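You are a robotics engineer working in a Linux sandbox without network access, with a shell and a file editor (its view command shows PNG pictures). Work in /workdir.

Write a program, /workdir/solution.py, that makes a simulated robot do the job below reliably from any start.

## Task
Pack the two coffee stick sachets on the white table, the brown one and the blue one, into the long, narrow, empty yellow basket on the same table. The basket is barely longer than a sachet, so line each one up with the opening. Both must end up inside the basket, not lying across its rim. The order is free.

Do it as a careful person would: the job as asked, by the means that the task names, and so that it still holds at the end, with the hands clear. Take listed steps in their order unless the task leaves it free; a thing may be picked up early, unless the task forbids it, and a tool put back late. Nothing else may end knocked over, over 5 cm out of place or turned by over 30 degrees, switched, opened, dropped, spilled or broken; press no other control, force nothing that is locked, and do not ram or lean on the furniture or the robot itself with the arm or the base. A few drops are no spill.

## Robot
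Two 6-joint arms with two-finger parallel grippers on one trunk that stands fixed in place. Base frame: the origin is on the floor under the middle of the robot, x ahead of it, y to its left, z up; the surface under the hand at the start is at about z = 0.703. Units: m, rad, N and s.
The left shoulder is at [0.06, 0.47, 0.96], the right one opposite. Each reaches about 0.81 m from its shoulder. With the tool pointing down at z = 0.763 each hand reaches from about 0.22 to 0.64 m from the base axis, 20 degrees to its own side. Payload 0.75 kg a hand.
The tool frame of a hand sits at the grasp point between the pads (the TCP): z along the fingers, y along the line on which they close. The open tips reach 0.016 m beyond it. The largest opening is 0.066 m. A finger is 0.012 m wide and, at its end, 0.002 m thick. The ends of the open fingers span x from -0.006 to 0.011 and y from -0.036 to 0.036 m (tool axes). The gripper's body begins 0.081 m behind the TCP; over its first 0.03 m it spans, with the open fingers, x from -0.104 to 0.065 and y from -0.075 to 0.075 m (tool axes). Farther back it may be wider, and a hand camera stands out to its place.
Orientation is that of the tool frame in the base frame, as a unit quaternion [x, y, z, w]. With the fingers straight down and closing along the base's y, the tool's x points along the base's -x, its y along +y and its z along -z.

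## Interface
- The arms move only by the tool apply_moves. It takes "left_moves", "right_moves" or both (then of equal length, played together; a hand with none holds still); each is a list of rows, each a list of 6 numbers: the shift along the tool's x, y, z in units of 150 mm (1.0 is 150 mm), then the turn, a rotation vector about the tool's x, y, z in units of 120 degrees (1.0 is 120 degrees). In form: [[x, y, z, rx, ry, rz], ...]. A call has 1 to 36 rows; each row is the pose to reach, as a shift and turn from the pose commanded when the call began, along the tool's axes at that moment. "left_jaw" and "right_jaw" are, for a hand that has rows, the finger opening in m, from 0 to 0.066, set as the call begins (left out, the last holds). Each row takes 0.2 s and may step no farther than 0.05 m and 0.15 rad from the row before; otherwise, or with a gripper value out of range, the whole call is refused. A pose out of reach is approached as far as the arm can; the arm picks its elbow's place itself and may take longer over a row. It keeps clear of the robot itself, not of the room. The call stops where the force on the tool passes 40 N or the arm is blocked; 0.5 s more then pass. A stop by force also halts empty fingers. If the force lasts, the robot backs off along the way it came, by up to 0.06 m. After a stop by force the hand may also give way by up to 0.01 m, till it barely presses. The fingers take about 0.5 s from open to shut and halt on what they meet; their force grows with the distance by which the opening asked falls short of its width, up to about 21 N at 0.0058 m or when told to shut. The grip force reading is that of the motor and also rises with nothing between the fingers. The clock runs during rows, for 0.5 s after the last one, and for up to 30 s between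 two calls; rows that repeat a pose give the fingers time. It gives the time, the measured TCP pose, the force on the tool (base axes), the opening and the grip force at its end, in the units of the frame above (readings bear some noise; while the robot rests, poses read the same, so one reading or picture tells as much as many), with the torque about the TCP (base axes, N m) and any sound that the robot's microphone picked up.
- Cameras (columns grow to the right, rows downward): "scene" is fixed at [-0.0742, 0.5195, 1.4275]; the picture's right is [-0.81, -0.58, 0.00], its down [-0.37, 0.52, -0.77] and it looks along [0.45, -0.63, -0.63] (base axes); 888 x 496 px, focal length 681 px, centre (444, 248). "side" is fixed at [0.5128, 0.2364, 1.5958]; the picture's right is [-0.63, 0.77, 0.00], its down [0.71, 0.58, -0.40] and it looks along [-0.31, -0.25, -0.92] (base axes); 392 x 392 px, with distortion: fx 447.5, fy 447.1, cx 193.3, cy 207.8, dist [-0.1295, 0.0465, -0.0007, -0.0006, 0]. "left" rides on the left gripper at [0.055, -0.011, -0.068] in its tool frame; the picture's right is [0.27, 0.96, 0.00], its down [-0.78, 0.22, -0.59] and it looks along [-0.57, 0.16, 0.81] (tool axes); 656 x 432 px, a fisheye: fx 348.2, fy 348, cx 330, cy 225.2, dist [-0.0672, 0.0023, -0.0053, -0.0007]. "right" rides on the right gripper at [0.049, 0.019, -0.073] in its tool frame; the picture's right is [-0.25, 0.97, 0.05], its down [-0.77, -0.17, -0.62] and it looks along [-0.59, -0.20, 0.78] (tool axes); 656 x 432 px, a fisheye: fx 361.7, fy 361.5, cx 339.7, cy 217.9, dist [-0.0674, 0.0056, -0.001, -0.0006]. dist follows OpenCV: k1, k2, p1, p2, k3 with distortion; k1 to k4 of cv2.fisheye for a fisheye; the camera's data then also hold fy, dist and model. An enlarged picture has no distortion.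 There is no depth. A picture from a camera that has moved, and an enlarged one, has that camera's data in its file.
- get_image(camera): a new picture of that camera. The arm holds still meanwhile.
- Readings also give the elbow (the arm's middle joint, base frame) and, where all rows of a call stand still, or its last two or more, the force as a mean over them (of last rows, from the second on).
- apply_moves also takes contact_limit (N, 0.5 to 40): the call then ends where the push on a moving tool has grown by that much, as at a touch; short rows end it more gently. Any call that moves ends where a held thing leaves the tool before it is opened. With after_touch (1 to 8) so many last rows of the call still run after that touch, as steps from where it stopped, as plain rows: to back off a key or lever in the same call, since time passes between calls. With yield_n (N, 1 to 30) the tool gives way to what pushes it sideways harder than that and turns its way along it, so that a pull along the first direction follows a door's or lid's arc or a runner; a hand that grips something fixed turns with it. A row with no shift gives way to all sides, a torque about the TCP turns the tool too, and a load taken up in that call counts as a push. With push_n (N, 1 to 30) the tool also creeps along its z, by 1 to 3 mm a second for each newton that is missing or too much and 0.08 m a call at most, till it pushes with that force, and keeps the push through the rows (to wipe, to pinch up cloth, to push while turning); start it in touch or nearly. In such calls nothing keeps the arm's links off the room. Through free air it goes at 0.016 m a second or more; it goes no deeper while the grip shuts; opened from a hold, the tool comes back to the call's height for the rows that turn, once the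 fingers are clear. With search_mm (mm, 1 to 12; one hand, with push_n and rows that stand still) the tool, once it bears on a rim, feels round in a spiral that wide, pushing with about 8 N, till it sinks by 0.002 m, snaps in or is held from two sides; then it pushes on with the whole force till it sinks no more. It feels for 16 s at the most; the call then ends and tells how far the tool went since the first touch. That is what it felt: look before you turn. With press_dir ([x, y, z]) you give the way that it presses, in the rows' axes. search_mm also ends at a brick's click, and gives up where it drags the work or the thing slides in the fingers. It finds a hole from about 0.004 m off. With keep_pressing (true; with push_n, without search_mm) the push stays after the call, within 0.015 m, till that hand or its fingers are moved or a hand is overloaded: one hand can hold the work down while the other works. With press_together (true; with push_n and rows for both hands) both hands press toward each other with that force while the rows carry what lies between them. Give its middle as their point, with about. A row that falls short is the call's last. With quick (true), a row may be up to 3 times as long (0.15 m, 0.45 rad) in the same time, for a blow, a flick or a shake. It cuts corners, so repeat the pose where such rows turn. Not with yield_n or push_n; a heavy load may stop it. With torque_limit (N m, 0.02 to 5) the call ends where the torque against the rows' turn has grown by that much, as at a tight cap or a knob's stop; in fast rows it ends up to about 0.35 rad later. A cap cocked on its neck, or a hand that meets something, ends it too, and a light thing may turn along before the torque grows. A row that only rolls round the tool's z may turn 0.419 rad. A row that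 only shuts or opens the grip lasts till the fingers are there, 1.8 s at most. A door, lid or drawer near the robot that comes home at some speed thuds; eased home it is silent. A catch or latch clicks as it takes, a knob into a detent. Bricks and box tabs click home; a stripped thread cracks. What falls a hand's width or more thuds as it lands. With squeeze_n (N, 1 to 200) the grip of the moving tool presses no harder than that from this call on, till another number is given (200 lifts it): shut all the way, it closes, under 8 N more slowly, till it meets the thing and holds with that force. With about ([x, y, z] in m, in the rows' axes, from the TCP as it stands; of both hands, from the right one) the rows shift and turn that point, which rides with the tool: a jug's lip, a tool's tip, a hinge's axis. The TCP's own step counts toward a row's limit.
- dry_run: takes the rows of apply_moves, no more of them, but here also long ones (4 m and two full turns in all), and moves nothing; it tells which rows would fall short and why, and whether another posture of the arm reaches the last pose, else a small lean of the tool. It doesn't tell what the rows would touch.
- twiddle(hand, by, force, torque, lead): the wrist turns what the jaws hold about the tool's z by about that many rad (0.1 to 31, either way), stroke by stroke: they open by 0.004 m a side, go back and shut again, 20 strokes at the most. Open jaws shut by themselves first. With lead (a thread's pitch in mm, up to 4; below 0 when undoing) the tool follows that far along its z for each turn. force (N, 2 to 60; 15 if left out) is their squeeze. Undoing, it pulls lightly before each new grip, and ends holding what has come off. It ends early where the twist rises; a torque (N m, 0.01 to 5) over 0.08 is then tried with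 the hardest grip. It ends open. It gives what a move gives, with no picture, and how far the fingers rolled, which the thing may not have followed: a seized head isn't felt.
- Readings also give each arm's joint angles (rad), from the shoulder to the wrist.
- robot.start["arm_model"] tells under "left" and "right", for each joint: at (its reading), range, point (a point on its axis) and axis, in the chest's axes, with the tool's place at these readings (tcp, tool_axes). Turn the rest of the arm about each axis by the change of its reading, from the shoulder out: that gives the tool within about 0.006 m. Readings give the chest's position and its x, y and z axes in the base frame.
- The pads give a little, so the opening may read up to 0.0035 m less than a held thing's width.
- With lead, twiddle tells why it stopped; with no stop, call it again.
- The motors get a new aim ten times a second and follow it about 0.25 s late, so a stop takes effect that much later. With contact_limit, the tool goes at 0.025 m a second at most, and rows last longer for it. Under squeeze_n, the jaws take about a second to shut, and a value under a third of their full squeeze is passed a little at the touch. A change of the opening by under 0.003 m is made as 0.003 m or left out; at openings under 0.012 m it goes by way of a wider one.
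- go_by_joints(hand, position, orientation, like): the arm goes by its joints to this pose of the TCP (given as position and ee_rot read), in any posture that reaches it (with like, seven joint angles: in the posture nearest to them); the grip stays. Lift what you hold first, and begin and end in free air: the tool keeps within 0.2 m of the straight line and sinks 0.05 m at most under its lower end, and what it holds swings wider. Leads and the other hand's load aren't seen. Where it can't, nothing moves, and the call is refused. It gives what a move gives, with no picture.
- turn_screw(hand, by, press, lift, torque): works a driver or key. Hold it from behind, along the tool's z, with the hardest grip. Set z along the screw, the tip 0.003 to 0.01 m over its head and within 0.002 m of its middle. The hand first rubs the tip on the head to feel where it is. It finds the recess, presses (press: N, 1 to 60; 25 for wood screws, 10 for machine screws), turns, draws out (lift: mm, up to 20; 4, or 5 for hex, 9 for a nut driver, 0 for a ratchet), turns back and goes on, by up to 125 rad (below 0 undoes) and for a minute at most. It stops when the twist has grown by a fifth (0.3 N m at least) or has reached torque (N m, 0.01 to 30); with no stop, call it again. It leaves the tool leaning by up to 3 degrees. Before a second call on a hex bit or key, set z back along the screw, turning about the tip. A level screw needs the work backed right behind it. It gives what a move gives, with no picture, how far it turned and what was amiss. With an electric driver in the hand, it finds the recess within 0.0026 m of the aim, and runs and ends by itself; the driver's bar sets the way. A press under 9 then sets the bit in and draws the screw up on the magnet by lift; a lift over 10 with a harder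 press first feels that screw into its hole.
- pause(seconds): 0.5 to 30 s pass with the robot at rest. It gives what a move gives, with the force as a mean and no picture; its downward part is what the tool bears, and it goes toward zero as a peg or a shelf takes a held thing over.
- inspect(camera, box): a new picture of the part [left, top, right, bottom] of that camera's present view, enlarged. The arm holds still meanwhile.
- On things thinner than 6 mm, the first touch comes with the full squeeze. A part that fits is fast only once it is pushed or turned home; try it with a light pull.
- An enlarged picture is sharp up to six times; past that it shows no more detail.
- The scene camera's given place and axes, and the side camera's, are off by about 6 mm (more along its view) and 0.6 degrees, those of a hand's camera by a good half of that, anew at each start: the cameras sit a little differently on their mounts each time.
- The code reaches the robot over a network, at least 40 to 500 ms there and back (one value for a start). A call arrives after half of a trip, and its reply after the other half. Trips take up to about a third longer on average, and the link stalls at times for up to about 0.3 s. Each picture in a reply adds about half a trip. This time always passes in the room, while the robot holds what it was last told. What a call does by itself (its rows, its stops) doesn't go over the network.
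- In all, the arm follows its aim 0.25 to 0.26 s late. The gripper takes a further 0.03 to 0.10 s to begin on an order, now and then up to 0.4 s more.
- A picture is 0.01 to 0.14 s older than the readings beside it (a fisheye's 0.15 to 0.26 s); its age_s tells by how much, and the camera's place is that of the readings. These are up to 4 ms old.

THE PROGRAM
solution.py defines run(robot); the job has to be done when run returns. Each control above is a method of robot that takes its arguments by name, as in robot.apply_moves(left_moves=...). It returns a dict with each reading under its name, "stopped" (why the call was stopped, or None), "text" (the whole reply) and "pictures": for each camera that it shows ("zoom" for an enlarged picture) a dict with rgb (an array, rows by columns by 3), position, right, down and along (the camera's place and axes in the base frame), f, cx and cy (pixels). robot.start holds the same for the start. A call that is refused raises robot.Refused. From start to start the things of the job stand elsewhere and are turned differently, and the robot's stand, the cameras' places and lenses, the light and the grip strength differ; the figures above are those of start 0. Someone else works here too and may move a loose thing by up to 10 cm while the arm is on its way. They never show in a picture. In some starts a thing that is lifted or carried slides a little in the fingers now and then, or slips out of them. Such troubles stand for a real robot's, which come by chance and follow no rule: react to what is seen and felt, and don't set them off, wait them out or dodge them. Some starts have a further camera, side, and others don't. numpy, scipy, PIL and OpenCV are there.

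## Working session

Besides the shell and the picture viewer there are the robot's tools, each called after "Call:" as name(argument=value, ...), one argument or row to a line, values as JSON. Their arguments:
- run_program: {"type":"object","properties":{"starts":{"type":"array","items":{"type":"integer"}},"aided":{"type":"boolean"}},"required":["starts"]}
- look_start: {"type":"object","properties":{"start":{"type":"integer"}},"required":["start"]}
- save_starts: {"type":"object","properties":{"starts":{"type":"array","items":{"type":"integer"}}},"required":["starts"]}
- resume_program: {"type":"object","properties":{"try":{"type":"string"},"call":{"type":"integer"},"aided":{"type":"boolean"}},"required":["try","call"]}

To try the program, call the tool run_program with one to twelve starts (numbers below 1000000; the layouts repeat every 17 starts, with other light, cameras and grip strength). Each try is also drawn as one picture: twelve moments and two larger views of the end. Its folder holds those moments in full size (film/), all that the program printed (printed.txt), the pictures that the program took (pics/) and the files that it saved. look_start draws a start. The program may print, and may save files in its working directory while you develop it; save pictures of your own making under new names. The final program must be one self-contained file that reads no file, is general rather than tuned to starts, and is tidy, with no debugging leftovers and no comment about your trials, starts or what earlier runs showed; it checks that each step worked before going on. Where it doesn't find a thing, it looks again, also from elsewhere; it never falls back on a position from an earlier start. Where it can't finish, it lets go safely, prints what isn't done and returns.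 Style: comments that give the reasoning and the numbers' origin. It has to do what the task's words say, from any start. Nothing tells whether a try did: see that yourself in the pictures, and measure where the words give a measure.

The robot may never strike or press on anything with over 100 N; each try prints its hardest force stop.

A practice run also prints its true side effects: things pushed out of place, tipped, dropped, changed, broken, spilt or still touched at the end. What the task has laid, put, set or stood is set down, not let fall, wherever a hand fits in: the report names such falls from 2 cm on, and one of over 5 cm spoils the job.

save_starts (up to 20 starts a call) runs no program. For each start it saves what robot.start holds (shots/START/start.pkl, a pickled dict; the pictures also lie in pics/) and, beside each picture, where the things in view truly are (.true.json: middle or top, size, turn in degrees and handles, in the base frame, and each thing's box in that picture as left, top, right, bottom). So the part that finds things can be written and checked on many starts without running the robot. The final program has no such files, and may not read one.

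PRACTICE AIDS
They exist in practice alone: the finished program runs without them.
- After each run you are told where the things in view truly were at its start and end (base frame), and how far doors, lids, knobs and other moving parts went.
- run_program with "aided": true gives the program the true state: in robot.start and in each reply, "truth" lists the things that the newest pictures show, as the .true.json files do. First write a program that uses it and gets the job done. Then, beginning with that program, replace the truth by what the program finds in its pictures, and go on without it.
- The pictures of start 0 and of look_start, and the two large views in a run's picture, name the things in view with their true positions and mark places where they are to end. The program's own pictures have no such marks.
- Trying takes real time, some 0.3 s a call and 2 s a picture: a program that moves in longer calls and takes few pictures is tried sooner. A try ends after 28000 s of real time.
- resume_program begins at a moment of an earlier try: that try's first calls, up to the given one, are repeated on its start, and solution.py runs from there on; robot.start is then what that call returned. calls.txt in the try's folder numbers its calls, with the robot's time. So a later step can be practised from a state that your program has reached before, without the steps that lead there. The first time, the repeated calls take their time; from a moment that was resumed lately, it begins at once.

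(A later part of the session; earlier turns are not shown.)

Call:
run_program(
  starts=[5],
  aided=true,
)

```text
start 5: the program ran to its end; ended at 42 s after 50 calls; force stops 0; side effects: none; picture: runs/002_start5/film.png
truly, at the start (base frame, m): coffee stick middle [0.382, 0.171, 0.722], turned -109.0 degrees; yellow basket middle [0.365, -0.003, 0.731], turned 177.0 degrees; coffee stick middle [0.385, 0.191, 0.717], turned -113.0 degrees; green noodle cooker cook key middle [0.436, -0.132, 0.963], slid to -0.0 (shut 0.0, open 0.003); green noodle cooker water key middle [0.437, -0.187, 0.963], slid to -0.0 (shut 0.0, open 0.003); green noodle cooker stop key middle [0.439, -0.242, 0.963], slid to -0.0 (shut 0.0, open 0.003); green noodle cooker middle [0.457, -0.187, 0.831], turned -88.0 degrees; blue plate middle [0.383, 0.183, 0.713], turned 162.0 degrees; green noodle cooker tank middle [0.603, -0.183, 0.85], turned -88.0 degrees; bowl lid carton middle [0.681, 0.132, 1.113], turned -178.0 degrees; napkin box middle [0.692, 0.132, 0.858], turned -178.0 degrees; blackout curtain middle [0.387, 0.663, 1.229], its own corners [[0.826, 0.672, 0.052], [-0.019, 0.652, 0.047], [-0.057, 0.651, 2.413], [0.79, 0.674, 2.419]], 1% lying open; bag with spare napkins middle [0.642, 0.123, 1.317]; paper cup carton middle [0.751, -0.186, 0.941], turned -88.0 degrees
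truly, at the end (base frame, m): coffee stick middle [0.382, 0.171, 0.722], turned -109.0 degrees; yellow basket middle [0.443, -0.012, 0.731], turned 176.0 degrees; coffee stick middle [0.385, 0.191, 0.717], turned -113.0 degrees; blue plate middle [0.383, 0.183, 0.713], turned 162.0 degrees; green noodle cooker middle [0.457, -0.187, 0.831], turned -88.0 degrees; green noodle cooker cook key middle [0.436, -0.132, 0.963], slid to -0.0 (shut 0.0, open 0.003); green noodle cooker water key middle [0.437, -0.187, 0.963], slid to -0.0 (shut 0.0, open 0.003); green noodle cooker stop key middle [0.439, -0.242, 0.963], slid to -0.0 (shut 0.0, open 0.003); green noodle cooker tank middle [0.603, -0.183, 0.85], turned -88.0 degrees; napkin box middle [0.692, 0.132, 0.858], turned -178.0 degrees; green noodle cooker cord middle [0.736, -0.053, 0.716]; kettle switch middle [0.472, -0.471, 0.977], turned to 0.0 degrees (shut 0.0, open 14.0); electric kettle middle [0.547, -0.448, 1.03], turned -163.0 degrees; kettle lid middle [0.569, -0.443, 1.108], turned to -0.0 degrees (shut 0.0, open 82.0); bulk barley tea box middle [0.405, 0.403, 0.562], turned -91.0 degrees
truly, parts that move: green noodle cooker cook key slides from 0 (shut) to 3 (open) mm: -0 at the start, -0 to -0 on the way, -0 at the end; green noodle cooker water key slides from 0 (shut) to 3 (open) mm: -0 at the start, -0 to -0 on the way, -0 at the end; green noodle cooker stop key slides from 0 (shut) to 3 (open) mm: -0 at the start, -0 to -0 on the way, -0 at the end; kettle switch turns from 0 (shut) to 14 (open) degrees: 0 at the start, 0 to 0 on the way, 0 at the end; kettle lid turns from 0 (shut) to 82 (open) degrees: -0 at the start, -0 to -0 on the way, -0 at the end
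11 0.12] F [-13.2, 18.0, 1.6] None 25.1 []
left goal [0.3697 0.0246 0.8008] err mm [ 0.4  0.  -0.5] deg [-0.    0.    0.11] F [-13.4, 18.9, 2.2] None 25.9 []
left goal [0.3721 0.0246 0.8003] err mm [-0.7  0.6  0.6] deg [0. 0. 0.] F [-14.7, 19.3, 1.7] None 26.6 []
left goal [0.3694 0.0252 0.8009] err mm [ 2.5 -0.1 -0.5] deg [0.11 0.   0.  ] F [-6.4, 9.2, 2.0] None 27.4 []
left goal [0.3699 0.0251 0.8004] err mm [ 1.4 -0.3  0. ] deg [ 0.    0.   -0.11] F [1.1, -1.5, 4.0] None 28.2 []
left goal [0.3693 0.0248 0.8004] err mm [-0.2  0.9 -2.9] deg [ 0.23  0.11 -0.11] F [6.8, -7.5, 1.9] None 29.0 []
left goal [0.3671 0.0257 0.7975] err mm [-1.   0.2 -1.9] deg [0.11 0.11 0.  ] F [6.6, -10.0, 1.8] None 29.8 []
left goal [0.3661 0.0279 0.7956] err mm [-1.7  0.5 -3.7] deg [0.34 0.23 0.  ] F [9.1, -12.9, -0.2] None 30.6 []
left goal [0.3644 0.0304 0.7919] err mm [-1.2 -0.2 -2.3] deg [0.34 0.23 0.  ] F [9.1, -14.0, -1.5] None 31.3 []
left goal [0.3632 0.0322 0.7896] err mm [-0.8  0.3 -3. ] deg [0.12 0.23 0.12] F [11.6, -16.0, -2.2] None 32.1 []
left goal [0.3624 0.0345 0.7866] err mm [-0.9  1.  -3.6] deg [0.34 0.11 0.11] F [12.6, -18.0, -4.3] None 32.9 []
left goal [0.3615 0.0335 0.783 ] err mm [-0.1  2.   0. ] deg [0. 0. 0.] F [-3.5, 5.9, -3.6] None 33.7 []
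left goal [0.3614 0.0335 0.783 ] err mm [1.2 0.6 2.3] deg [-0.23 -0.11 -0.  ] F [-4.3, 7.2, -4.4] None 34.5 []
left goal [0.3626 0.0321 0.7853] err mm [ 1.3 -0.6  3.2] deg [-0.34 -0.11 -0.  ] F [-6.5, 10.6, -3.5] None 35.3 []
left goal [0.3639 0.0295 0.7885] err mm [-0.1 -0.7  3.1] deg [-0.11 -0.23 -0.12] F [-8.1, 12.9, -2.2] None 36.1 []
left goal [0.3638 0.0288 0.7936] err mm [ 0.2 -0.4 -1.4] deg [-0.    0.   -0.11] F [-7.9, 11.3, -2.3] None 36.8 []
left goal [0.364  0.0284 0.7942] err mm [-0.7  0.7 -2. ] deg [0.23 0.11 0.12] F [-7.0, 10.0, -3.7] None 37.6 []
left goal [0.3633 0.0291 0.7942] err mm [-0.2  0.4 -1.4] deg [0.11 0.11 0.  ] F [-7.1, 7.8, -3.5] None 38.4 []
left goal [0.3631 0.0295 0.7948] err mm [-0.2  0.3 -1.6] deg [0.11 0.11 0.  ] F [-5.3, 7.8, -5.3] None 39.2 []
left goal [0.3629 0.0298 0.7912] err mm [ 0.7 -0.7  2.6] deg [-0.11 -0.11 -0.  ] F [-5.8, 8.9, -2.6] None 40.0 []
left goal [0.3636 0.0291 0.7918] err mm [ 0.  -0.1  2. ] deg [0. 0. 0.] F [-1.6, 1.5, -1.3] None 40.8 []
left goal [0.3636 0.029  0.7918] err mm [ 0.4 -0.5  2.1] deg [-0.11 -0.11 -0.  ] F [-4.3, 5.6, 0.4] None 41.5 []
left goal [0.364  0.0285 0.7919] err mm [ 0.5 -0.8  2. ] deg [-0.34 -0.23 -0.  ] F [0.4, 1.1, 1.1] None 42.3 []
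```

```bash
cd /workdir/runs/002_start5 && ls . pics film && head -c 7000 printed.txt; head -8 calls.txt | cut -c1-200
```

```text
.:
calls.txt
film
film.png
log.pkl
pics
printed.txt
solution.py

film:
00_0s.png
01_4s.png
02_12s.png
03_12s.png
04_18s.png
05_18s.png
06_23s.png
07_28s.png
08_34s.png
09_34s.png
10_39s.png
11_42s.png

pics:
000_left.json
000_left.png
000_right.json
000_right.png
000_scene.json
000_scene.png
000_side.json
000_side.png
003_scene.json
003_scene.png
005_left.json
005_left.png
007_left.json
007_left.png
011_left.json
011_left.png
013_left.json
013_left.png
015_left.json
015_left.png
018_left.json
018_left.png
019_scene.json
019_scene.png
020_zoom.json
020_zoom.png
023_left.json
023_left.png
024_zoom.json
024_zoom.png
027_left.json
027_left.png
028_zoom.json
028_zoom.png
029_zoom.json
029_zoom.png
<class 'list'> ['coffee stick', 'yellow basket', 'coffee stick', 'green noodle cooker cook key', 'green noodle cooker water key', 'green noodle cooker stop key', 'green noodle cooker', 'blue plate', 'green noodle cooker tank', 'bowl lid carton', 'napkin box', 'blackout curtain', 'bag with spare napkins', 'paper cup carton']
right goal [ 0.28   -0.0019  1.08  ] err mm [-0.1 -3.9  4.4] deg [ 0.46 -0.34 -0.11] F [-3.6, -7.1, -0.4] None 1.6 []
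time_s: 1.6
left_position: [0.3889, 0.3263, 1.0426]
left_ee_rot: [0.001, 1.0, 0.003, -0.003]
left_wrist_force: [3.4, -1.1, 2.6]
left_moment: [0.0, 0.17, -0.05]
left_gripper_width: 0.066
left_grasp_force: 0.1
left_joint angles: [0.415, 0.007, 0.0, 1.621, -0.003, 1.525, 0.412]
left_elbow: [0.1161, 0.445, 1.2602]
right_position: [0.2799, -0.0058, 1.0844]
right_ee_rot: [0.001, 1.0, 0.004, 0.003]
right_wrist_force: [-3.6, -7.1, -0.4]
right_moment: [0.27, -0.07, 0.08]
right_gripper_width: 0.066
right_grasp_force: 0.1
right_joint angles: [1.129, 0.792, 0.0, 0.23, 0.0, 2.108, 1.129]
right_elbow: [0.1689, -0.2391, 1.1281]
right joints allow a turn about the tool's z of: [0.0, 0.0]
chest position: [-0.0002, 0.0002, 0.96]
chest axes: [[1.0, 0.0, 0.0], [0.0, 1.0, 0.0], [0.0, 0.0, 1.0]]
right goal [ 0.2  -0.2   1.08] err mm [ 0.   5.7 -3.1] deg [-0.57  0.3  -0.05] F [4.5, 12.1, 7.3] None 3.9 []
left goal [0.33  0.213 0.98 ] err mm [1.7 1.6 6.9] deg [-0.34 -0.69  0.23] F [1.0, -1.2, 7.1] None 5.6 []
left goal [0.33  0.213 0.98 ] err mm [-0.3 -1.5 -2.4] deg [0.32 0.16 0.32] F [-2.8, 3.5, 2.7] None 8.7 []
left goal [0.33  0.213 0.98 ] err mm [-0.8 -0.6 -4.6] deg [ 0.23  0.34 -0.23] F [3.6, -5.6, 2.5] None 11.9 []
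left goal [0.413 0.133 0.9  ] err mm [-2.5  4.2  2.5] deg [-0.    0.51 -0.  ] F [-9.1, 11.9, 0.7] None 13.5 []
left goal [0.413 0.183 0.82 ] err mm [ 5.6 -7.2  4.7] deg [-0.69 -1.26 -0.23] F [-1.0, -0.2, 4.7] None 15.1 []
left goal [0.413 0.183 0.77 ] err mm [-1.1 -0.3 -0.1] deg [ 0.34  0.11 -0.23] F [1.8, -1.8, 4.7] None 16.2 []
left goal [0.383 0.183 0.77 ] err mm [ -3.5   8.2 -17.8] deg [1.49 1.95 0.23] F [12.8, -9.0, -8.6] None 17.7 []
taken dict_keys(['stopped', 'text', 'taken', 'truth', 'pictures'])
2.56 times; it has an f, cx and cy of its own {'position': array([-0.1854,  0.4756,  1.344 ]), 'right': array([-0.614 , -0.7893,  0.    ]), 'down': array([-0.4305,  0.3349, -0.8381]), 'along': array([ 0.6615, -0.5147, -0.5455]), 'f': 1742.1, 'cx': 689.4, 'cy': -48.6, 'age_s': 0.037, 'rgb': (496, 888, 3)}
left goal [0.383 0.183 0.82 ] err mm [-3.2  2.1 -3.1] deg [ 0.23  0.11 -0.  ] F [0.2, 1.1, -9.9] None 19.5 []
left goal [0.395 0.027 0.82 ] err mm [ 3.4 -2.5 20.7] deg [-1.37 -1.37 -0.  ] F [-14.5, 18.8, 0.6] None 21.3 []
left goal [0.365 0.027 0.8  ] err mm [ 1.9 -2.3  2.1] deg [-0.11 -0.57 -0.11] F [3.1, -4.6, 5.1] None 23.1 []
2.29 times; it has an f, cx and cy of its own {'position': array([0.4131, 0.0313, 0.8709]), 'right': array([ 0.1542, -0.988 ,  0.0109]), 'down': array([-0.8458, -0.1262,  0.5183]), 'along': array([-0.5108, -0.0892, -0.8551]), 'f': 877.7, 'cx': 267.2, 'cy': 381.1, 'age_s': 0.22, 'rgb': (656, 656, 3)}
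left goal [0.3689 0.0247 0.8021] err mm [-2.  -0.1  0. ] deg [0. 0. 0.] F [-7.2, 9.5, 3.6] None 24.3 []
left goal [0.3689 0.0246 0.8021] err mm [-1.2  0.  -1.3] deg [0.11 0.11 0.12] F [-13.2, 18.0, 1.6] None 25.1 []
left goal [0.3697 0.0246 0.8008] err mm [ 0.4  0.  -0.5] deg [-0.    0.    0.11] F [-13.4, 18.9, 2.2] None 25.9 []
left goal [0.3721 0.0246 0.8003] err mm [-0.7  0.6  0.6] deg [0. 0. 0.] F [-14.7, 19.3, 1.7] None 26.6 []
left goal [0.3694 0.0252 0.8009] err mm [ 2.5 -0.1 -0.5] deg [0.11 0.   0.  ] F [-6.4, 9.2, 2.0] None 27.4 []
left goal [0.3699 0.0251 0.8004] err mm [ 1.4 -0.3  0. ] deg [ 0.    0.   -0.11] F [1.1, -1.5, 4.0] None 28.2 []
left goal [0.3693 0.0248 0.8004] err mm [-0.2  0.9 -2.9] deg [ 0.23  0.11 -0.11] F [6.8, -7.5, 1.9] None 29.0 []
left goal [0.3671 0.0257 0.7975] err mm [-1.   0.2 -1.9] deg [0.11 0.11 0.  ] F [6.6, -10.0, 1.8] None 29.8 []
left goal [0.3661 0.0279 0.7956] err mm [-1.7  0.5 -3.7] deg [0.34 0.23 0.  ] F [9.1, -12.9, -0.2] None 30.6 []
left goal [0.3644 0.0304 0.7919] err mm [-1.2 -0.2 -2.3] deg [0.34 0.23 0.  ] F [9.1, -14.0, -1.5] None 31.3 []
left goal [0.3632 0.0322 0.7896] err mm [-0.8  0.3 -3. ] deg [0.12 0.23 0.12] F [11.6, -16.0, -2.2] None 32.1 []
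left goal [0.3624 0.0345 0.7866] err mm [-0.9  1.  -3.6] deg [0.34 0.11 0.11] F [12.6, -18.0, -4.3] None 32.9 []
left goal [0.3615 0.0335 0.783 ] err mm [-0.1  2.   0. ] deg [0. 0. 0.] F [-3.5, 5.9, -3.6] None 33.7 []
left goal [0.3614 0.0335 0.783 ] err mm [1.2 0.6 2.3] deg [-0.23 -0.11 -0.  ] F [-4.3, 7.2, -4.4] None 34.5 []
left goal [0.3626 0.0321 0.7853] err mm [ 1.3 -0.6  3.2] deg [-0.34 -0.11 -0.  ] F [-6.5, 10.6, -3.5] None 35.3 []
left goal [0.3639 0.0295 0.7885] err mm [-0.1 -0.7  3.1] deg [-0.11 -0.23 -0.12] F [-8.1, 12.9, -2.2] None 36.1 []
left goal [0.3638 0.0288 0.7936] err mm [ 0.2 -0.4 -1.4] deg [-0.    0.   -0.11] F [-7.9, 11.3, -2.3] None 36.8 []
left goal [0.364  0.0284 0.7942] err mm [-0.7  0.7 -2. ] deg [0.23 0.11 0.12] F [-7.0, 10.0, -3.7] None 37.6 []
left goal [0.3633 0.0291 0.7942] err mm [-0.2  0.4 -1.4] deg [0.11 0.11 0.  ] F [-7.1, 7.8, -3.5] None 38.4 []
left goal [0.3631 0.0295 0.7948] err mm [-0.2  0.3 -1.6] deg [0.11 0.11 0.  ] F [-5.3, 7.8, -5.3] None 39.2 []
left goal [0.3629 0.0298 0.7912] err mm [ 0.7 -0.7  2.6] deg [-0.11 -0.11 -0.  ] F [-5.8, 8.9, -2.6] None 40.0 []
left goal [0.3636 0.0291 0.7918] err mm [ 0.  -0.1  2. ] deg [0. 0. 0.] F [-1.6, 1.5, -1.3] None 40.8 []
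left goal [0.3636 0.029  0.7918] err mm [ 0.4 -0.5  2.1] deg [-0.11 -0.11 -0.  ] F [-4.3, 5.6, 0.4] None 41.5 []
left goal [0.364  0.0285 0.7919] err mm [ 0.5 -0.8  2. ] deg [-0.34 -0.23 -0.  ] F [0.4, 1.1, 1.1] None 42.3 []
1 1.6 s apply_moves
2 3.9 s apply_moves
3 4.0 s get_image
4 5.6 s apply_moves
5 5.7 s get_image
6 8.7 s apply_moves
7 8.8 s get_image
8 11.9 s apply_moves
```

View /workdir/runs/002_start5/film.png

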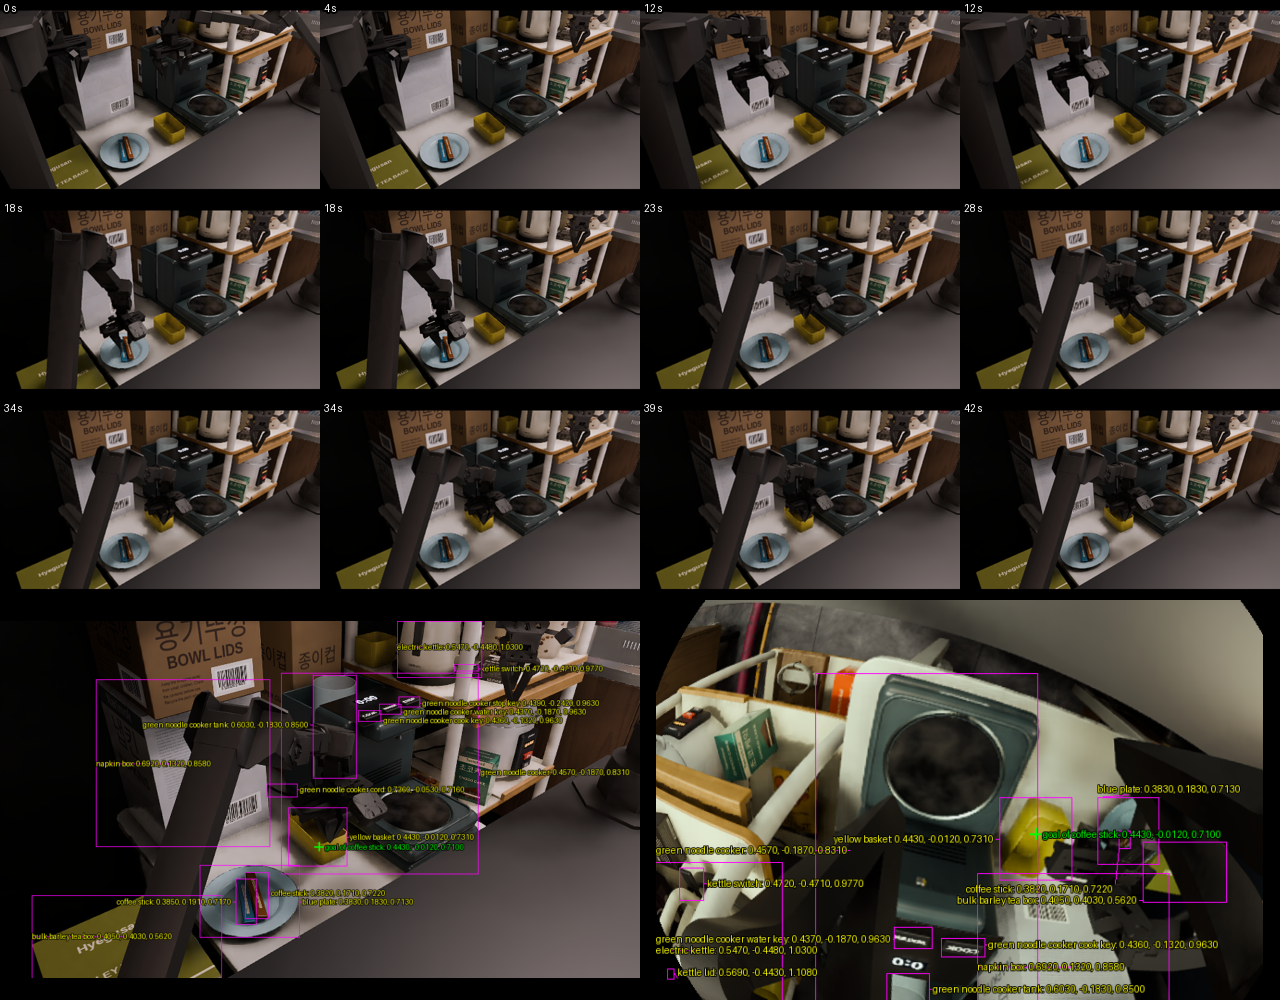

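```bash
cd /workdir && cat > dev/mont.py <<'E'
import cv2,sys,numpy as np
def mont(ims,out,cols=3,w=656,h=432):
    g=[]
    for i in ims:
        s=min(w/i.shape[1],h/i.shape[0]); j=cv2.resize(i,None,fx=s,fy=s,interpolation=cv2.INTER_AREA if s<1 else cv2.INTER_CUBIC)
        c=np.zeros((h,w,3),np.uint8); c[:j.shape[0],:j.shape[1]]=j[:h,:w]; g.append(c)
    while len(g)%cols: g.append(g[0]*0)
    cv2.imwrite(out,np.vstack([np.hstack(g[k:k+cols]) for k in range(0,len(g),cols)]))
if __name__=='__main__':
    mont([cv2.imread(f) for f in sys.argv[2:]],'/workdir/pics/m.png',int(sys.argv[1]))
E
cd runs/002_start5/pics; python3 /workdir/dev/mont.py 3 011_left.png 013_left.png 015_left.png 018_left.png 023_left.png 027_left.png 020_zoom.png 024_zoom.png 028_zoom.png
```

```text
(no output)
```

View /workdir/pics/m.png

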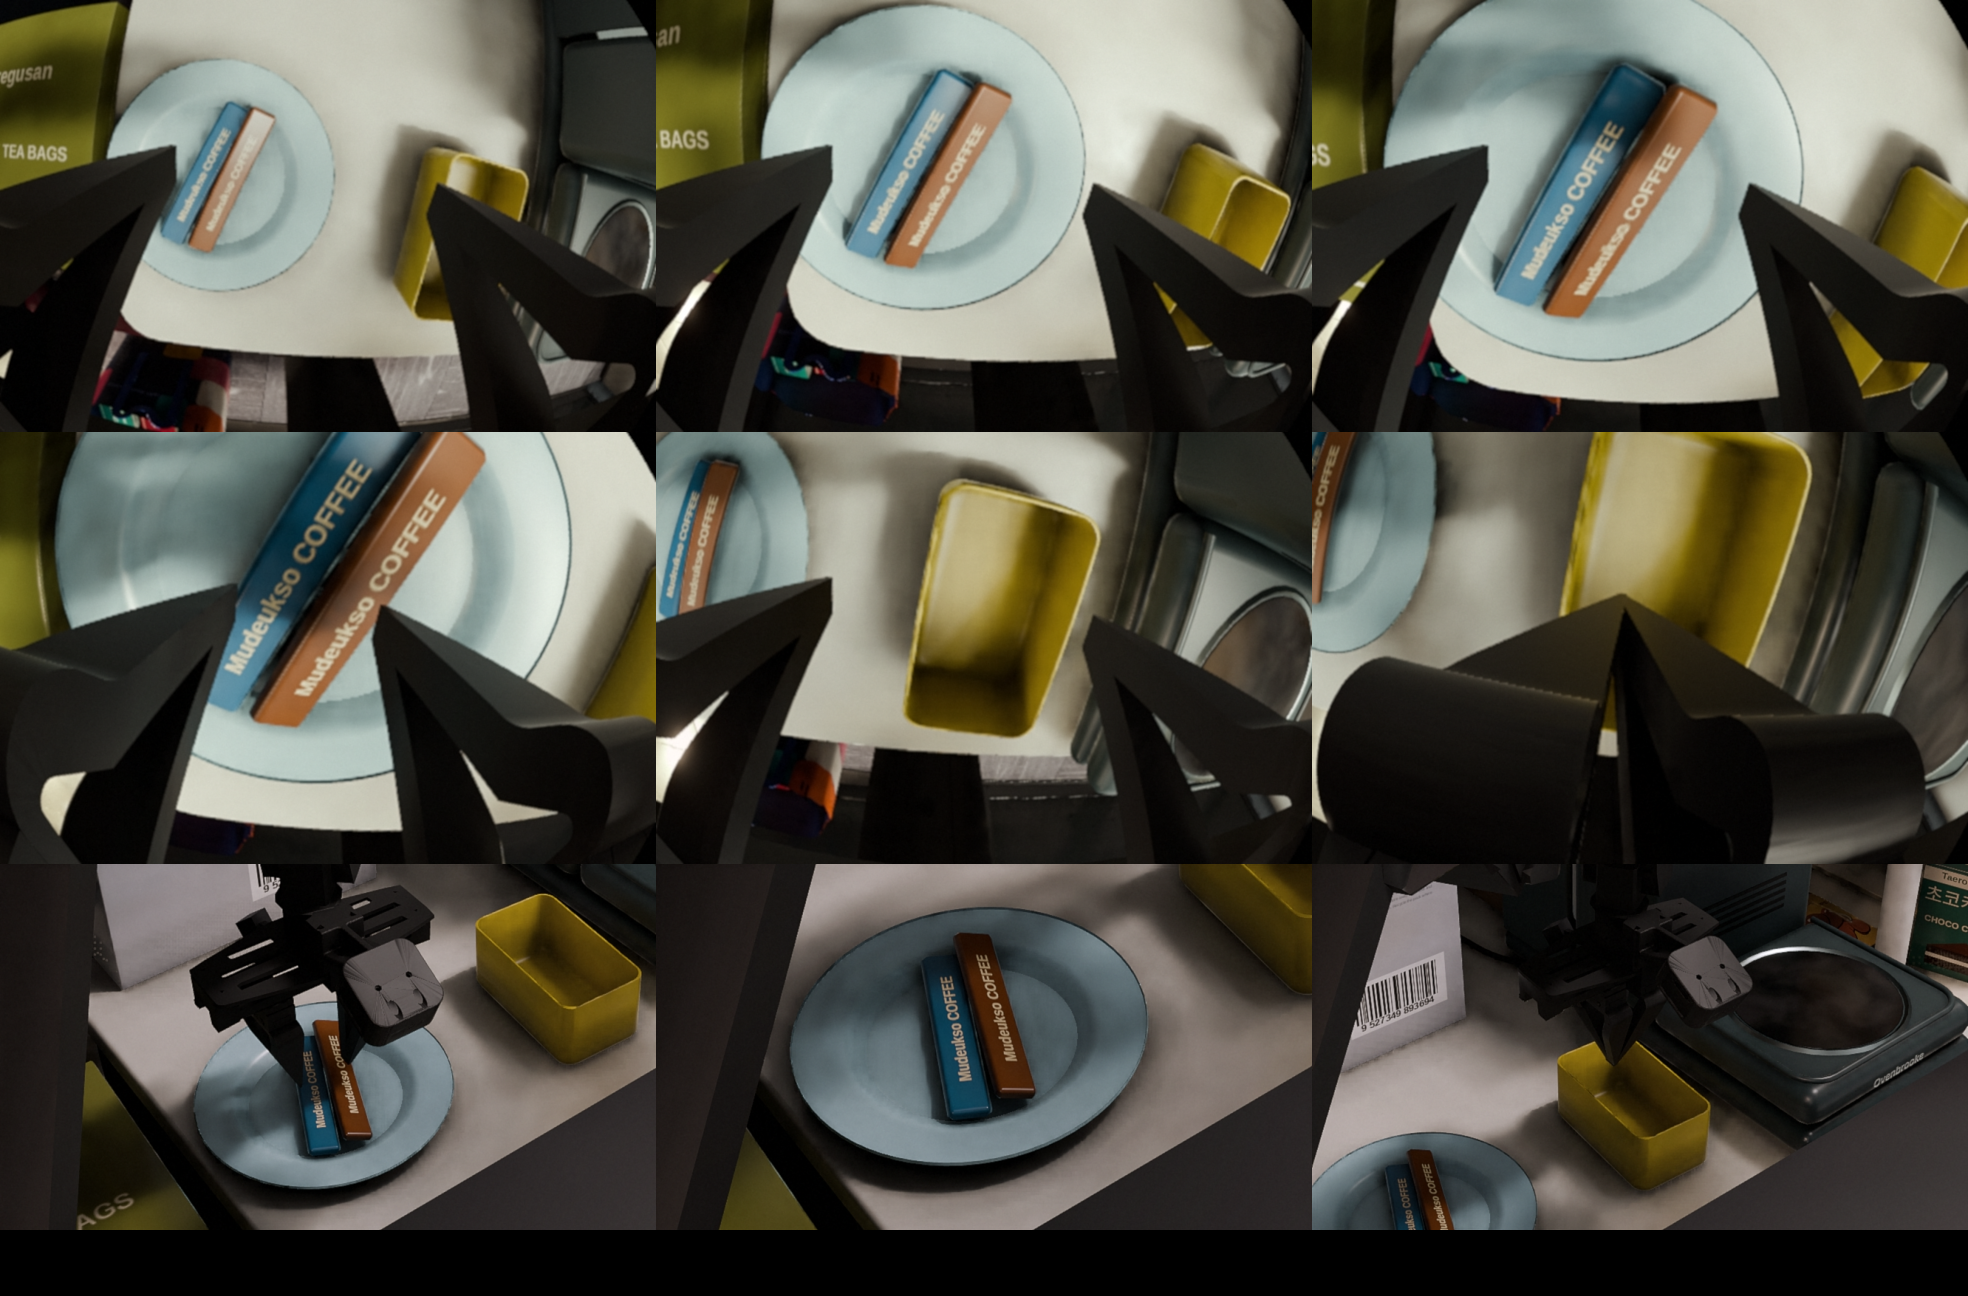

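```bash
cd /workdir && cat > dev/kin.py <<'E'
import numpy as np, pickle
from scipy.spatial.transform import Rotation as Rot
np.set_printoptions(precision=3, suppress=True, linewidth=220)
J=[0,1,3,4,5,6]
class Kin:
    def __init__(s,start,h):
        m=start['arm_model'][h]; c=np.array(start['chest position']); A=np.array(start['chest axes']).T
        s.at=np.array(m['at'])[J]; s.pt=np.array(m['point'])[J]@A.T+c; s.ax=np.array(m['axis'])[J]@A.T
        s.ax/=np.linalg.norm(s.ax,axis=1)[:,None]
        s.tcp=A@m['tcp']+c; s.R=Rot.from_matrix(A@np.array(m['tool_axes']).T).as_matrix()
    def fk(s,q):
        R=np.eye(3);t=np.zeros(3);ax=[];pt=[]
        for a,p,d in zip(s.ax,s.pt,q-s.at):
            ax.append(R@a);pt.append(R@p+t)
            Q=Rot.from_rotvec(a*d).as_matrix(); t=t+R@(p-Q@p); R=R@Q
        P=R@s.tcp+t; ax=np.array(ax)
        return P,R@s.R,np.vstack([np.cross(ax,P-np.array(pt)).T,ax.T])
    def ik(s,p,R,q):
        q=q.copy()
        for _ in range(30):
            P,Q,Jm=s.fk(q); e=np.r_[p-P,Rot.from_matrix(R@Q.T).as_rotvec()]
            q+=np.linalg.solve(Jm.T@Jm+1e-6*np.eye(6),Jm.T@e)
        return q
def analyse(f):
    L=pickle.load(open(f,'rb')); st=L[0][2]; K=Kin(st,'left')
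    p=np.array(st['left_position']);R=Rot.from_quat(st['left_ee_rot']).as_matrix()
    qp=K.at; out=[]
    for n,k,r in L:
        if 'left_position' not in r: continue
        if 'left_moves' in k:
            row=np.array(k['left_moves'][-1]); p=p+R@row[:3]*.15; R=R@Rot.from_rotvec(row[3:]*np.radians(120)).as_matrix()
        q=np.array(r['left_joint angles'])[J]
        pm=np.array(r['left_position']);Rm=Rot.from_quat(r['left_ee_rot']).as_matrix()
        P,Q,Jm=K.fk(q); qc=K.ik(p,R,q)
        tau=Jm.T@np.r_[r['left_wrist_force'],r['left_moment']]
        out.append((1e3*(P-pm),1e3*(q-qp),1e3*(qc-q),tau,r['stopped'])); qp=q
    return out
if __name__=='__main__':
    import sys
    f=lambda a,s:' '.join(s%x for x in a)
    for o in analyse(sys.argv[1]): print(f(o[0],'%4.1f'),'| dq',f(o[1],'%5.0f'),'| lag',f(o[2],'%4.0f'),'| tau',f(o[3],'%5.2f'),o[4] or '')
E
python3 dev/kin.py runs/002_start5/log.pkl
```

```text
-0.3  0.1  0.0 | dq     0     0    -0    -1     0    -0 | lag   -0    0   -0    0   -1    0 | tau  0.13 -0.05  0.18  0.08  0.11  0.00 
-0.4 -0.2  0.1 | dq     0     0     0    -1     0     0 | lag   -0    0   -0    1   -1    0 | tau -0.08 -0.48 -1.39 -0.01 -0.55 -0.05 
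-0.3  0.2  0.0 | dq     0     0     0     1     0     0 | lag   -0    0   -0    0   -1    0 | tau  0.09  0.59  1.57 -0.01  0.61  0.02 
-0.5  0.5  0.2 | dq   341    54   121    -1  -200   347 | lag    4   16    4    4   -6    0 | tau  0.07 -2.26 -2.17  0.10  0.01  0.00 
 0.1  0.6  0.0 | dq     8    23     3     1    -7 -1560 | lag    1    7    7    6   -6  -10 | tau -0.29 -1.13  0.41 -0.03  0.85  0.07 
-0.5  0.2 -0.4 | dq    -1     0     9     4    -7 -1583 | lag   -2   -2    1    4   -0   -9 | tau  0.54 -0.59 -2.28  0.31 -1.04  0.04 
 0.1  0.6  0.2 | dq    85   305  -157  -266  -335   220 | lag    6   13  -10   -3   -9    2 | tau -1.24  0.88  4.81  0.10  3.29  0.01 
 0.3  0.2  0.1 | dq  -159   154     0   257    -2  -288 | lag   -0   12    8    6    1   -7 | tau  0.40 -2.26 -1.14  0.05 -0.06 -0.03 
-0.1 -0.4  0.3 | dq    -1    99    38     0  -105    -2 | lag   -5   10   12   11   -9  -10 | tau  0.16 -2.28 -1.73  0.00 -0.16 -0.04 
-0.1 -0.1 -0.1 | dq    29   -14   112    10   -61    28 | lag    6  -33   13    7   -9    2 | tau -0.62  0.81 -4.35 -0.34 -2.78 -0.08 
-0.6 -0.2 -0.2 | dq    13  -150     0    -5   112    14 | lag    3  -33   -3    7    1   -2 | tau -0.44  4.02  2.27 -0.07 -0.20  0.03 
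-0.2  0.2  0.1 | dq   193   358  -754    -3   358   194 | lag    4    7   -8    4    0    2 | tau  0.15  2.16  6.04  0.09  4.40 -0.05 
 0.3 -0.0  0.5 | dq    47     0   134    -4  -107    49 | lag    3    3    8   13   -5   -4 | tau  0.10 -3.22 -2.75 -0.10 -0.70 -0.07 
 0.3  0.1  0.5 | dq     0     0     0     0     0     0 | lag   -0    8   -1   13   -1   -7 | tau  0.31 -0.13  2.68  0.04  2.31 -0.02 
 0.1  0.1  0.5 | dq    -1     5    -5     0     2     0 | lag   -2    7   -4   13    1  -10 | tau  0.34  2.29  6.19  0.11  4.07  0.00 
 0.2  0.4  0.5 | dq    -4     5    -8     0     3    -4 | lag   -1    6   -4   13    2   -9 | tau  0.16  2.10  6.26 -0.00  4.23 -0.06 
-0.1  0.2  0.4 | dq    -2     0    -2     0     2    -2 | lag   -2   11  -11   13    4  -10 | tau  0.51  2.48  6.67  0.15  4.40  0.02 
 0.2  0.1 -0.1 | dq    -1     4    -4     0     0    -1 | lag    2    2    2   13   -0   -6 | tau  0.01  0.50  2.74 -0.09  2.03 -0.04 
 0.3  0.1 -0.1 | dq     1     0     0     0     0     0 | lag    4   -2   10   13   -4   -3 | tau  0.04 -2.24 -1.47 -0.12 -0.14 -0.06 
 0.2  0.6 -0.3 | dq     2     0    11     0    -5     1 | lag    5   -6    8   13   -4   -1 | tau -0.64 -2.29 -3.32 -0.28 -1.63 -0.06 
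 0.0  0.3 -0.6 | dq     5     0     8     0    -4     6 | lag    3  -11    8   13   -4   -4 | tau  0.17 -2.53 -3.89 -0.04 -1.97 -0.04 
-0.1  0.4 -0.4 | dq     0     0    13     0    -5     0 | lag    1  -17    7   13   -4   -6 | tau -0.05 -2.17 -4.65 -0.13 -2.77 -0.04 
 0.2 -0.0  0.8 | dq     0    -2     8     0    -3     0 | lag   -2  -21   11   13   -7   -8 | tau  0.29 -1.65 -4.61 -0.01 -2.96 -0.04 
-0.2  0.3  0.2 | dq    -1     0    13     0    -7     0 | lag   -3  -27    9   13   -6  -10 | tau -0.23 -1.82 -5.44 -0.13 -3.52 -0.00 
 0.2  0.0  0.6 | dq    -2     0    12     0    -7     0 | lag   -3  -32    9   13   -5  -12 | tau -0.05 -1.23 -5.74 -0.09 -4.04  0.01 
 0.2  0.2  0.6 | dq     0     0     0     0     1     0 | lag   -1  -27   -3   13    0  -10 | tau -0.25  2.71  2.81 -0.13  0.95 -0.01 
 0.2 -0.2  0.7 | dq     0     0    -9     0     4     0 | lag    1  -21   -5   13    2   -8 | tau -0.32  3.40  3.52 -0.14  1.25  0.01 
 0.1  0.6 -0.3 | dq     0     2   -12     0     7     0 | lag    4  -17   -5   13    1   -6 | tau -0.35  3.61  4.58 -0.21  2.07 -0.02 
 0.4  0.3 -0.4 | dq     3     0   -11     0     5     0 | lag    3  -11   -6   13    2   -4 | tau -0.33  3.35  5.10 -0.19  2.63 -0.02 
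 0.3  0.5 -0.2 | dq     0     0    -3     0     4     0 | lag    3  -14   -4   13    2   -4 | tau  0.11  3.16  4.66 -0.04  2.35 -0.06 
 0.4  0.7 -0.2 | dq     0     0     0     0     5     0 | lag    3  -17   -5   13    1   -4 | tau  0.07  3.62  4.51 -0.04  2.01 -0.03 
 0.6  0.2 -0.2 | dq     0     0    -2     0     3     0 | lag    3  -21   -4   13    2   -4 | tau  0.80  3.24  3.92  0.19  1.69 -0.04 
 0.7  0.1 -0.0 | dq     0     0    -2     0     4     0 | lag    3  -24   -3   13    2   -4 | tau -0.02  4.00  4.04 -0.06  1.45 -0.01 
-0.0  0.8 -0.4 | dq     0     0    -1     0     2     0 | lag    3  -21   -1   13   -4   -4 | tau -0.09  2.95  3.89 -0.14  1.90 -0.06 
-0.0  0.9 -0.4 | dq     0     0     0     0     0     0 | lag    3  -17    0   13   -8   -4 | tau  0.29  1.47  1.46 -0.01  0.84 -0.04 
 0.0  0.8 -0.5 | dq     0     0     0     0    -4     0 | lag    3  -14    1   13   -8   -4 | tau  0.24  1.34  2.53 -0.02  1.79 -0.05 
 0.3  0.4 -0.5 | dq     0     0     0     0    -7     0 | lag    3  -11    2   13   -5   -4 | tau -0.48 -0.10  0.29 -0.24  0.52 -0.03 
```

```bash
cd /workdir && cat > dev/arm.py <<'E'
import cv2
import numpy as np
from scipy import ndimage
from scipy.spatial.transform import Rotation

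def turn(vector):
    return cv2.Rodrigues(np.asarray(vector, float))[0]

def turn_vector(matrix):
    return Rotation.from_matrix(matrix).as_rotvec()

def hand_axes(yaw, pitch=0.0, roll=0.0):
    return turn([0, 0, yaw]) @ np.diag([1.0, -1.0, -1.0]) @ turn([0, pitch, 0]) @ turn([roll, 0, 0])

class Arm:
    JOINTS = [0, 1, 3, 4, 5, 6]
    PLAY = np.array([0.003, 0.016, 0.007, 0.009, 0.005, 0.006])

    def __init__(self, robot, side):
        self.robot, self.side = robot, side
        model = robot.start["arm_model"][side]
        chest, axes = np.array(robot.start["chest position"]), np.array(robot.start["chest axes"])
        self.zero = np.array(model["at"])[self.JOINTS]
        self.limits = np.array(model["range"])[self.JOINTS]
        self.points = np.array(model["point"])[self.JOINTS] @ axes + chest
        self.axes = np.array(model["axis"])[self.JOINTS] @ axes
        self.axes /= np.linalg.norm(self.axes, axis=1, keepdims=True)
        self.tcp = np.array(model["tcp"]) @ axes + chest
        self.tool = turn(turn_vector((np.array(model["tool_axes"]) @ axes).T))
        self.read(robot.start)
        self.command = self.q.copy()
        self.lag = np.stack([np.zeros(6), self.PLAY], 1)
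        self.lag_cov = np.array([np.diag([w, 0.5 * w]) ** 2 for w in self.PLAY])

    def forward(self, q):
        R, t, axes, points = np.eye(3), np.zeros(3), [], []
        for axis, point, angle in zip(self.axes, self.points, q - self.zero):
            axes.append(R @ axis)
            points.append(R @ point + t)
            step = turn(axis * angle)
            R, t = R @ step, t + R @ (point - step @ point)
        p, axes = R @ self.tcp + t, np.array(axes)
        return p, R @ self.tool, np.vstack([np.cross(axes, p - points).T, axes.T])

    def inverse(self, p, R, q):
        for _ in range(30):
            at, axes, jacobian = self.forward(q)
            miss = np.r_[p - at, turn_vector(R @ axes.T)]
            if np.abs(miss).max() < 1e-6:
                break
            q = q + np.clip(np.linalg.solve(jacobian.T @ jacobian + 1e-5 * np.eye(6), jacobian.T @ miss), -0.3, 0.3)
        return q

    def read(self, reply):
        self.p = np.array(reply[self.side + "_position"])
        self.R = Rotation.from_quat(reply[self.side + "_ee_rot"]).as_matrix()
        self.opening = reply[self.side + "_gripper_width"]
        self.q = self.inverse(self.p, self.R, np.array(reply[self.side + "_joint angles"])[self.JOINTS])

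    def send(self, commands, **options):
        for first in range(0, len(commands), 36):
            p0, R0, _ = self.forward(self.command)
            poses = [self.forward(q) for q in commands[first:first + 36]]
            rows = [np.r_[R0.T @ (p - p0) / 0.15, turn_vector(R0.T @ R) / np.radians(120)].tolist() for p, R, _ in poses]
            reply = self.robot.apply_moves(**{self.side + "_moves": rows}, **options)
            self.read(reply)
            if reply["stopped"]:
                print('STOP', reply['stopped'])
                self.command = self.q.copy()
                self.lag_cov[:, 0, 0] += self.PLAY ** 2
                return reply["stopped"]
            self.command = commands[first:first + 36][-1]
        return None

    def move(self, p, R, step=0.025, jaw=None):
        swing = turn_vector(R @ self.R.T)
        count = int(max(np.linalg.norm(p - self.p) / step, np.linalg.norm(swing) / 0.12)) + 1
        path, commands = [self.q], [self.command]
        lead, way = self.command - self.q, np.zeros(6)
        turned_at = self.q.copy()
        for part in np.arange(1, count + 1) / count:
            path.append(self.inverse(self.p + part * (p - self.p), turn(part * swing) @ self.R, path[-1]))
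        for a, b in zip(path, path[1:]):
            now = np.where(np.abs(b - a) * count > 0.0006, np.sign(b - a), way)
            turned_at = np.where(now != way, a, turned_at)
            way = now
            lead = np.where(way != 0, self.lag[:, 0] + way * self.lag[:, 1], lead)
            for goal in ([a + lead] if len(commands) == 1 else []) + [b + lead]:
                last = commands[-1]
                change = self.forward(last)[2] @ (goal - last)
                parts = int(max(np.linalg.norm(change[:3]) / 0.045, np.linalg.norm(change[3:]) / 0.14)) + 1
                commands += [last + (goal - last) * (k + 1) / parts for k in range(parts)]
        before, lag0 = self.q, self.lag.copy()
        stopped = self.send(commands[1:], **({} if jaw is None else {self.side + "_jaw": jaw}))
        if not stopped:
            travel = np.linalg.norm((self.q - before)[:5])
            for j in range(6):
                cov = self.lag_cov[j]
                cov += np.diag([0.8, 0.2]) ** 2 * self.PLAY[j] ** 2 * (min(travel, 1.0) + 0.02)
                if way[j]:
                    h = np.array([1.0, way[j]])
                    surprise = self.command[j] - self.q[j] - h @ self.lag[j]
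                    if way[j] * (self.q[j] - turned_at[j]) < 0.0005:
                        surprise += way[j] * 0.15 * self.PLAY[j]
                    gain = cov @ h / (h @ cov @ h + 0.001 ** 2)
                    self.lag[j] += gain * surprise
                    cov -= np.outer(gain, h @ cov)
            self.lag[:, 1] = np.clip(self.lag[:, 1], 0, 3 * self.PLAY)
        DBG.append(dict(side=self.side, p=p, R=R, err=self.p - p, rerr=turn_vector(self.R @ R.T), way=way, want=path[-1] - before, dq=self.q - before, lead=self.command - self.q, lag=lag0))
        return stopped

    def settle(self, p, R, tolerance=0.0007, **k):
        self.move(p, R, **k)
        for _ in range(6):
            if np.linalg.norm(self.p - p) < tolerance and np.linalg.norm(turn_vector(R @ self.R.T)) < 0.012:
                break
            self.move(p, R)

    def grip(self, opening, **options):
        return self.send([self.command] * 4, **{self.side + "_jaw": opening}, **options)
E
cat > dev/rec.py <<'E'

import pickle
DBG=[]
np.set_printoptions(precision=4, suppress=True, linewidth=200)
class Rec:
    def __init__(s,robot):
        s.r=robot; s.start=robot.start; s.Refused=robot.Refused; s.log=[('start',{},robot.start)]
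    def __getattr__(s,n):
        def f(**k):
            r=getattr(s.r,n)(**k); s.log.append((n,k,r)); return r
        return f
    def save(s):
        pickle.dump(s.log,open('log.pkl','wb')); pickle.dump(DBG,open('dbg.pkl','wb'))
    def truth(s,name):
        for n,k,r in s.log[::-1]:
            t=[t for t in r.get('truth',[]) if t['name']==name]
            if t: return t
E
cat dev/arm.py dev/rec.py > solution.py; cat >> solution.py <<'E'
def run(robot):
    r=Rec(robot)
    try:
        A=np.array
        right=Arm(r,'right'); a=Arm(r,'left')
        right.move(A([0.25,right.p[1]-0.02,1.06]),right.R)
        right.move(A([0.2,-0.25,1.08]),right.R)
        pl=A(r.truth('blue plate')[0]['centre']); bk=A(r.truth('yellow basket')[0]['centre'])
        look=lambda:r.get_image(camera='left')
        a.move(A([0.34,pl[1]+0.03,0.98]),hand_axes(np.pi*0.9))
        a.move(A([0.34,pl[1]+0.03,0.98]),hand_axes(0))
        a.settle(A([pl[0]+0.02,pl[1]-0.05,0.93]),hand_axes(0,0.3),0.003); look()
        a.settle(pl+[0.03,0.05,0.12],hand_axes(0,0.15,0.2),0.003); look()
        a.settle(pl+[0.03,-0.04,0.12],hand_axes(0,0.15,-0.1),0.003); look()
        pl=A(r.truth('blue plate')[0]['centre'])
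        a.settle(pl+[0.03,0,0.09],hand_axes(0,0.2)); look()
        a.grip(0.02); look()
        s=max(r.truth('coffee stick'),key=lambda t:t['centre'][2]); yaw=np.radians((s['yaw']+90+45)%180-45)
        a.settle(A(s['centre'])+[0,0,0.07],hand_axes(yaw),jaw=0.04)
        a.settle(A(s['centre'])+[0,0,0.045],hand_axes(yaw),step=0.008); look()
        a.move(pl+[0,0,0.13],hand_axes(0))
        b=r.truth('yellow basket')[0]; bk=A(b['centre']); yaw=np.radians((b['yaw']+90)%180-90)
        a.settle(bk+[0.0,0.04,0.12],hand_axes(yaw,0.3,0.0),jaw=0.066); look()
        a.settle(bk+[0.0,0.03,0.07],hand_axes(yaw,0.0,0.0),jaw=0.022,step=0.008); look()
    finally: r.save()
E
python3 -c "
import sys; sys.path.insert(0,'dev')
from arm import *
print(hand_axes(0,0.3)); print(hand_axes(0,0,0.2))"
```

```text
[[ 0.95533649  0.          0.29552021]
 [ 0.         -1.          0.        ]
 [ 0.29552021  0.         -0.95533649]]
[[ 1.          0.          0.        ]
 [ 0.         -0.98006658  0.19866933]
 [ 0.         -0.19866933 -0.98006658]]
```

```bash
cd /workdir && sed -i 's/hand_axes(0,0.15,0.2)/hand_axes(0,0.15,-0.25)/; s/hand_axes(0,0.15,-0.1)/hand_axes(0,0.15,0.15)/' solution.py && cp solution.py dev/explore2.py
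```

```text
(no output)
```

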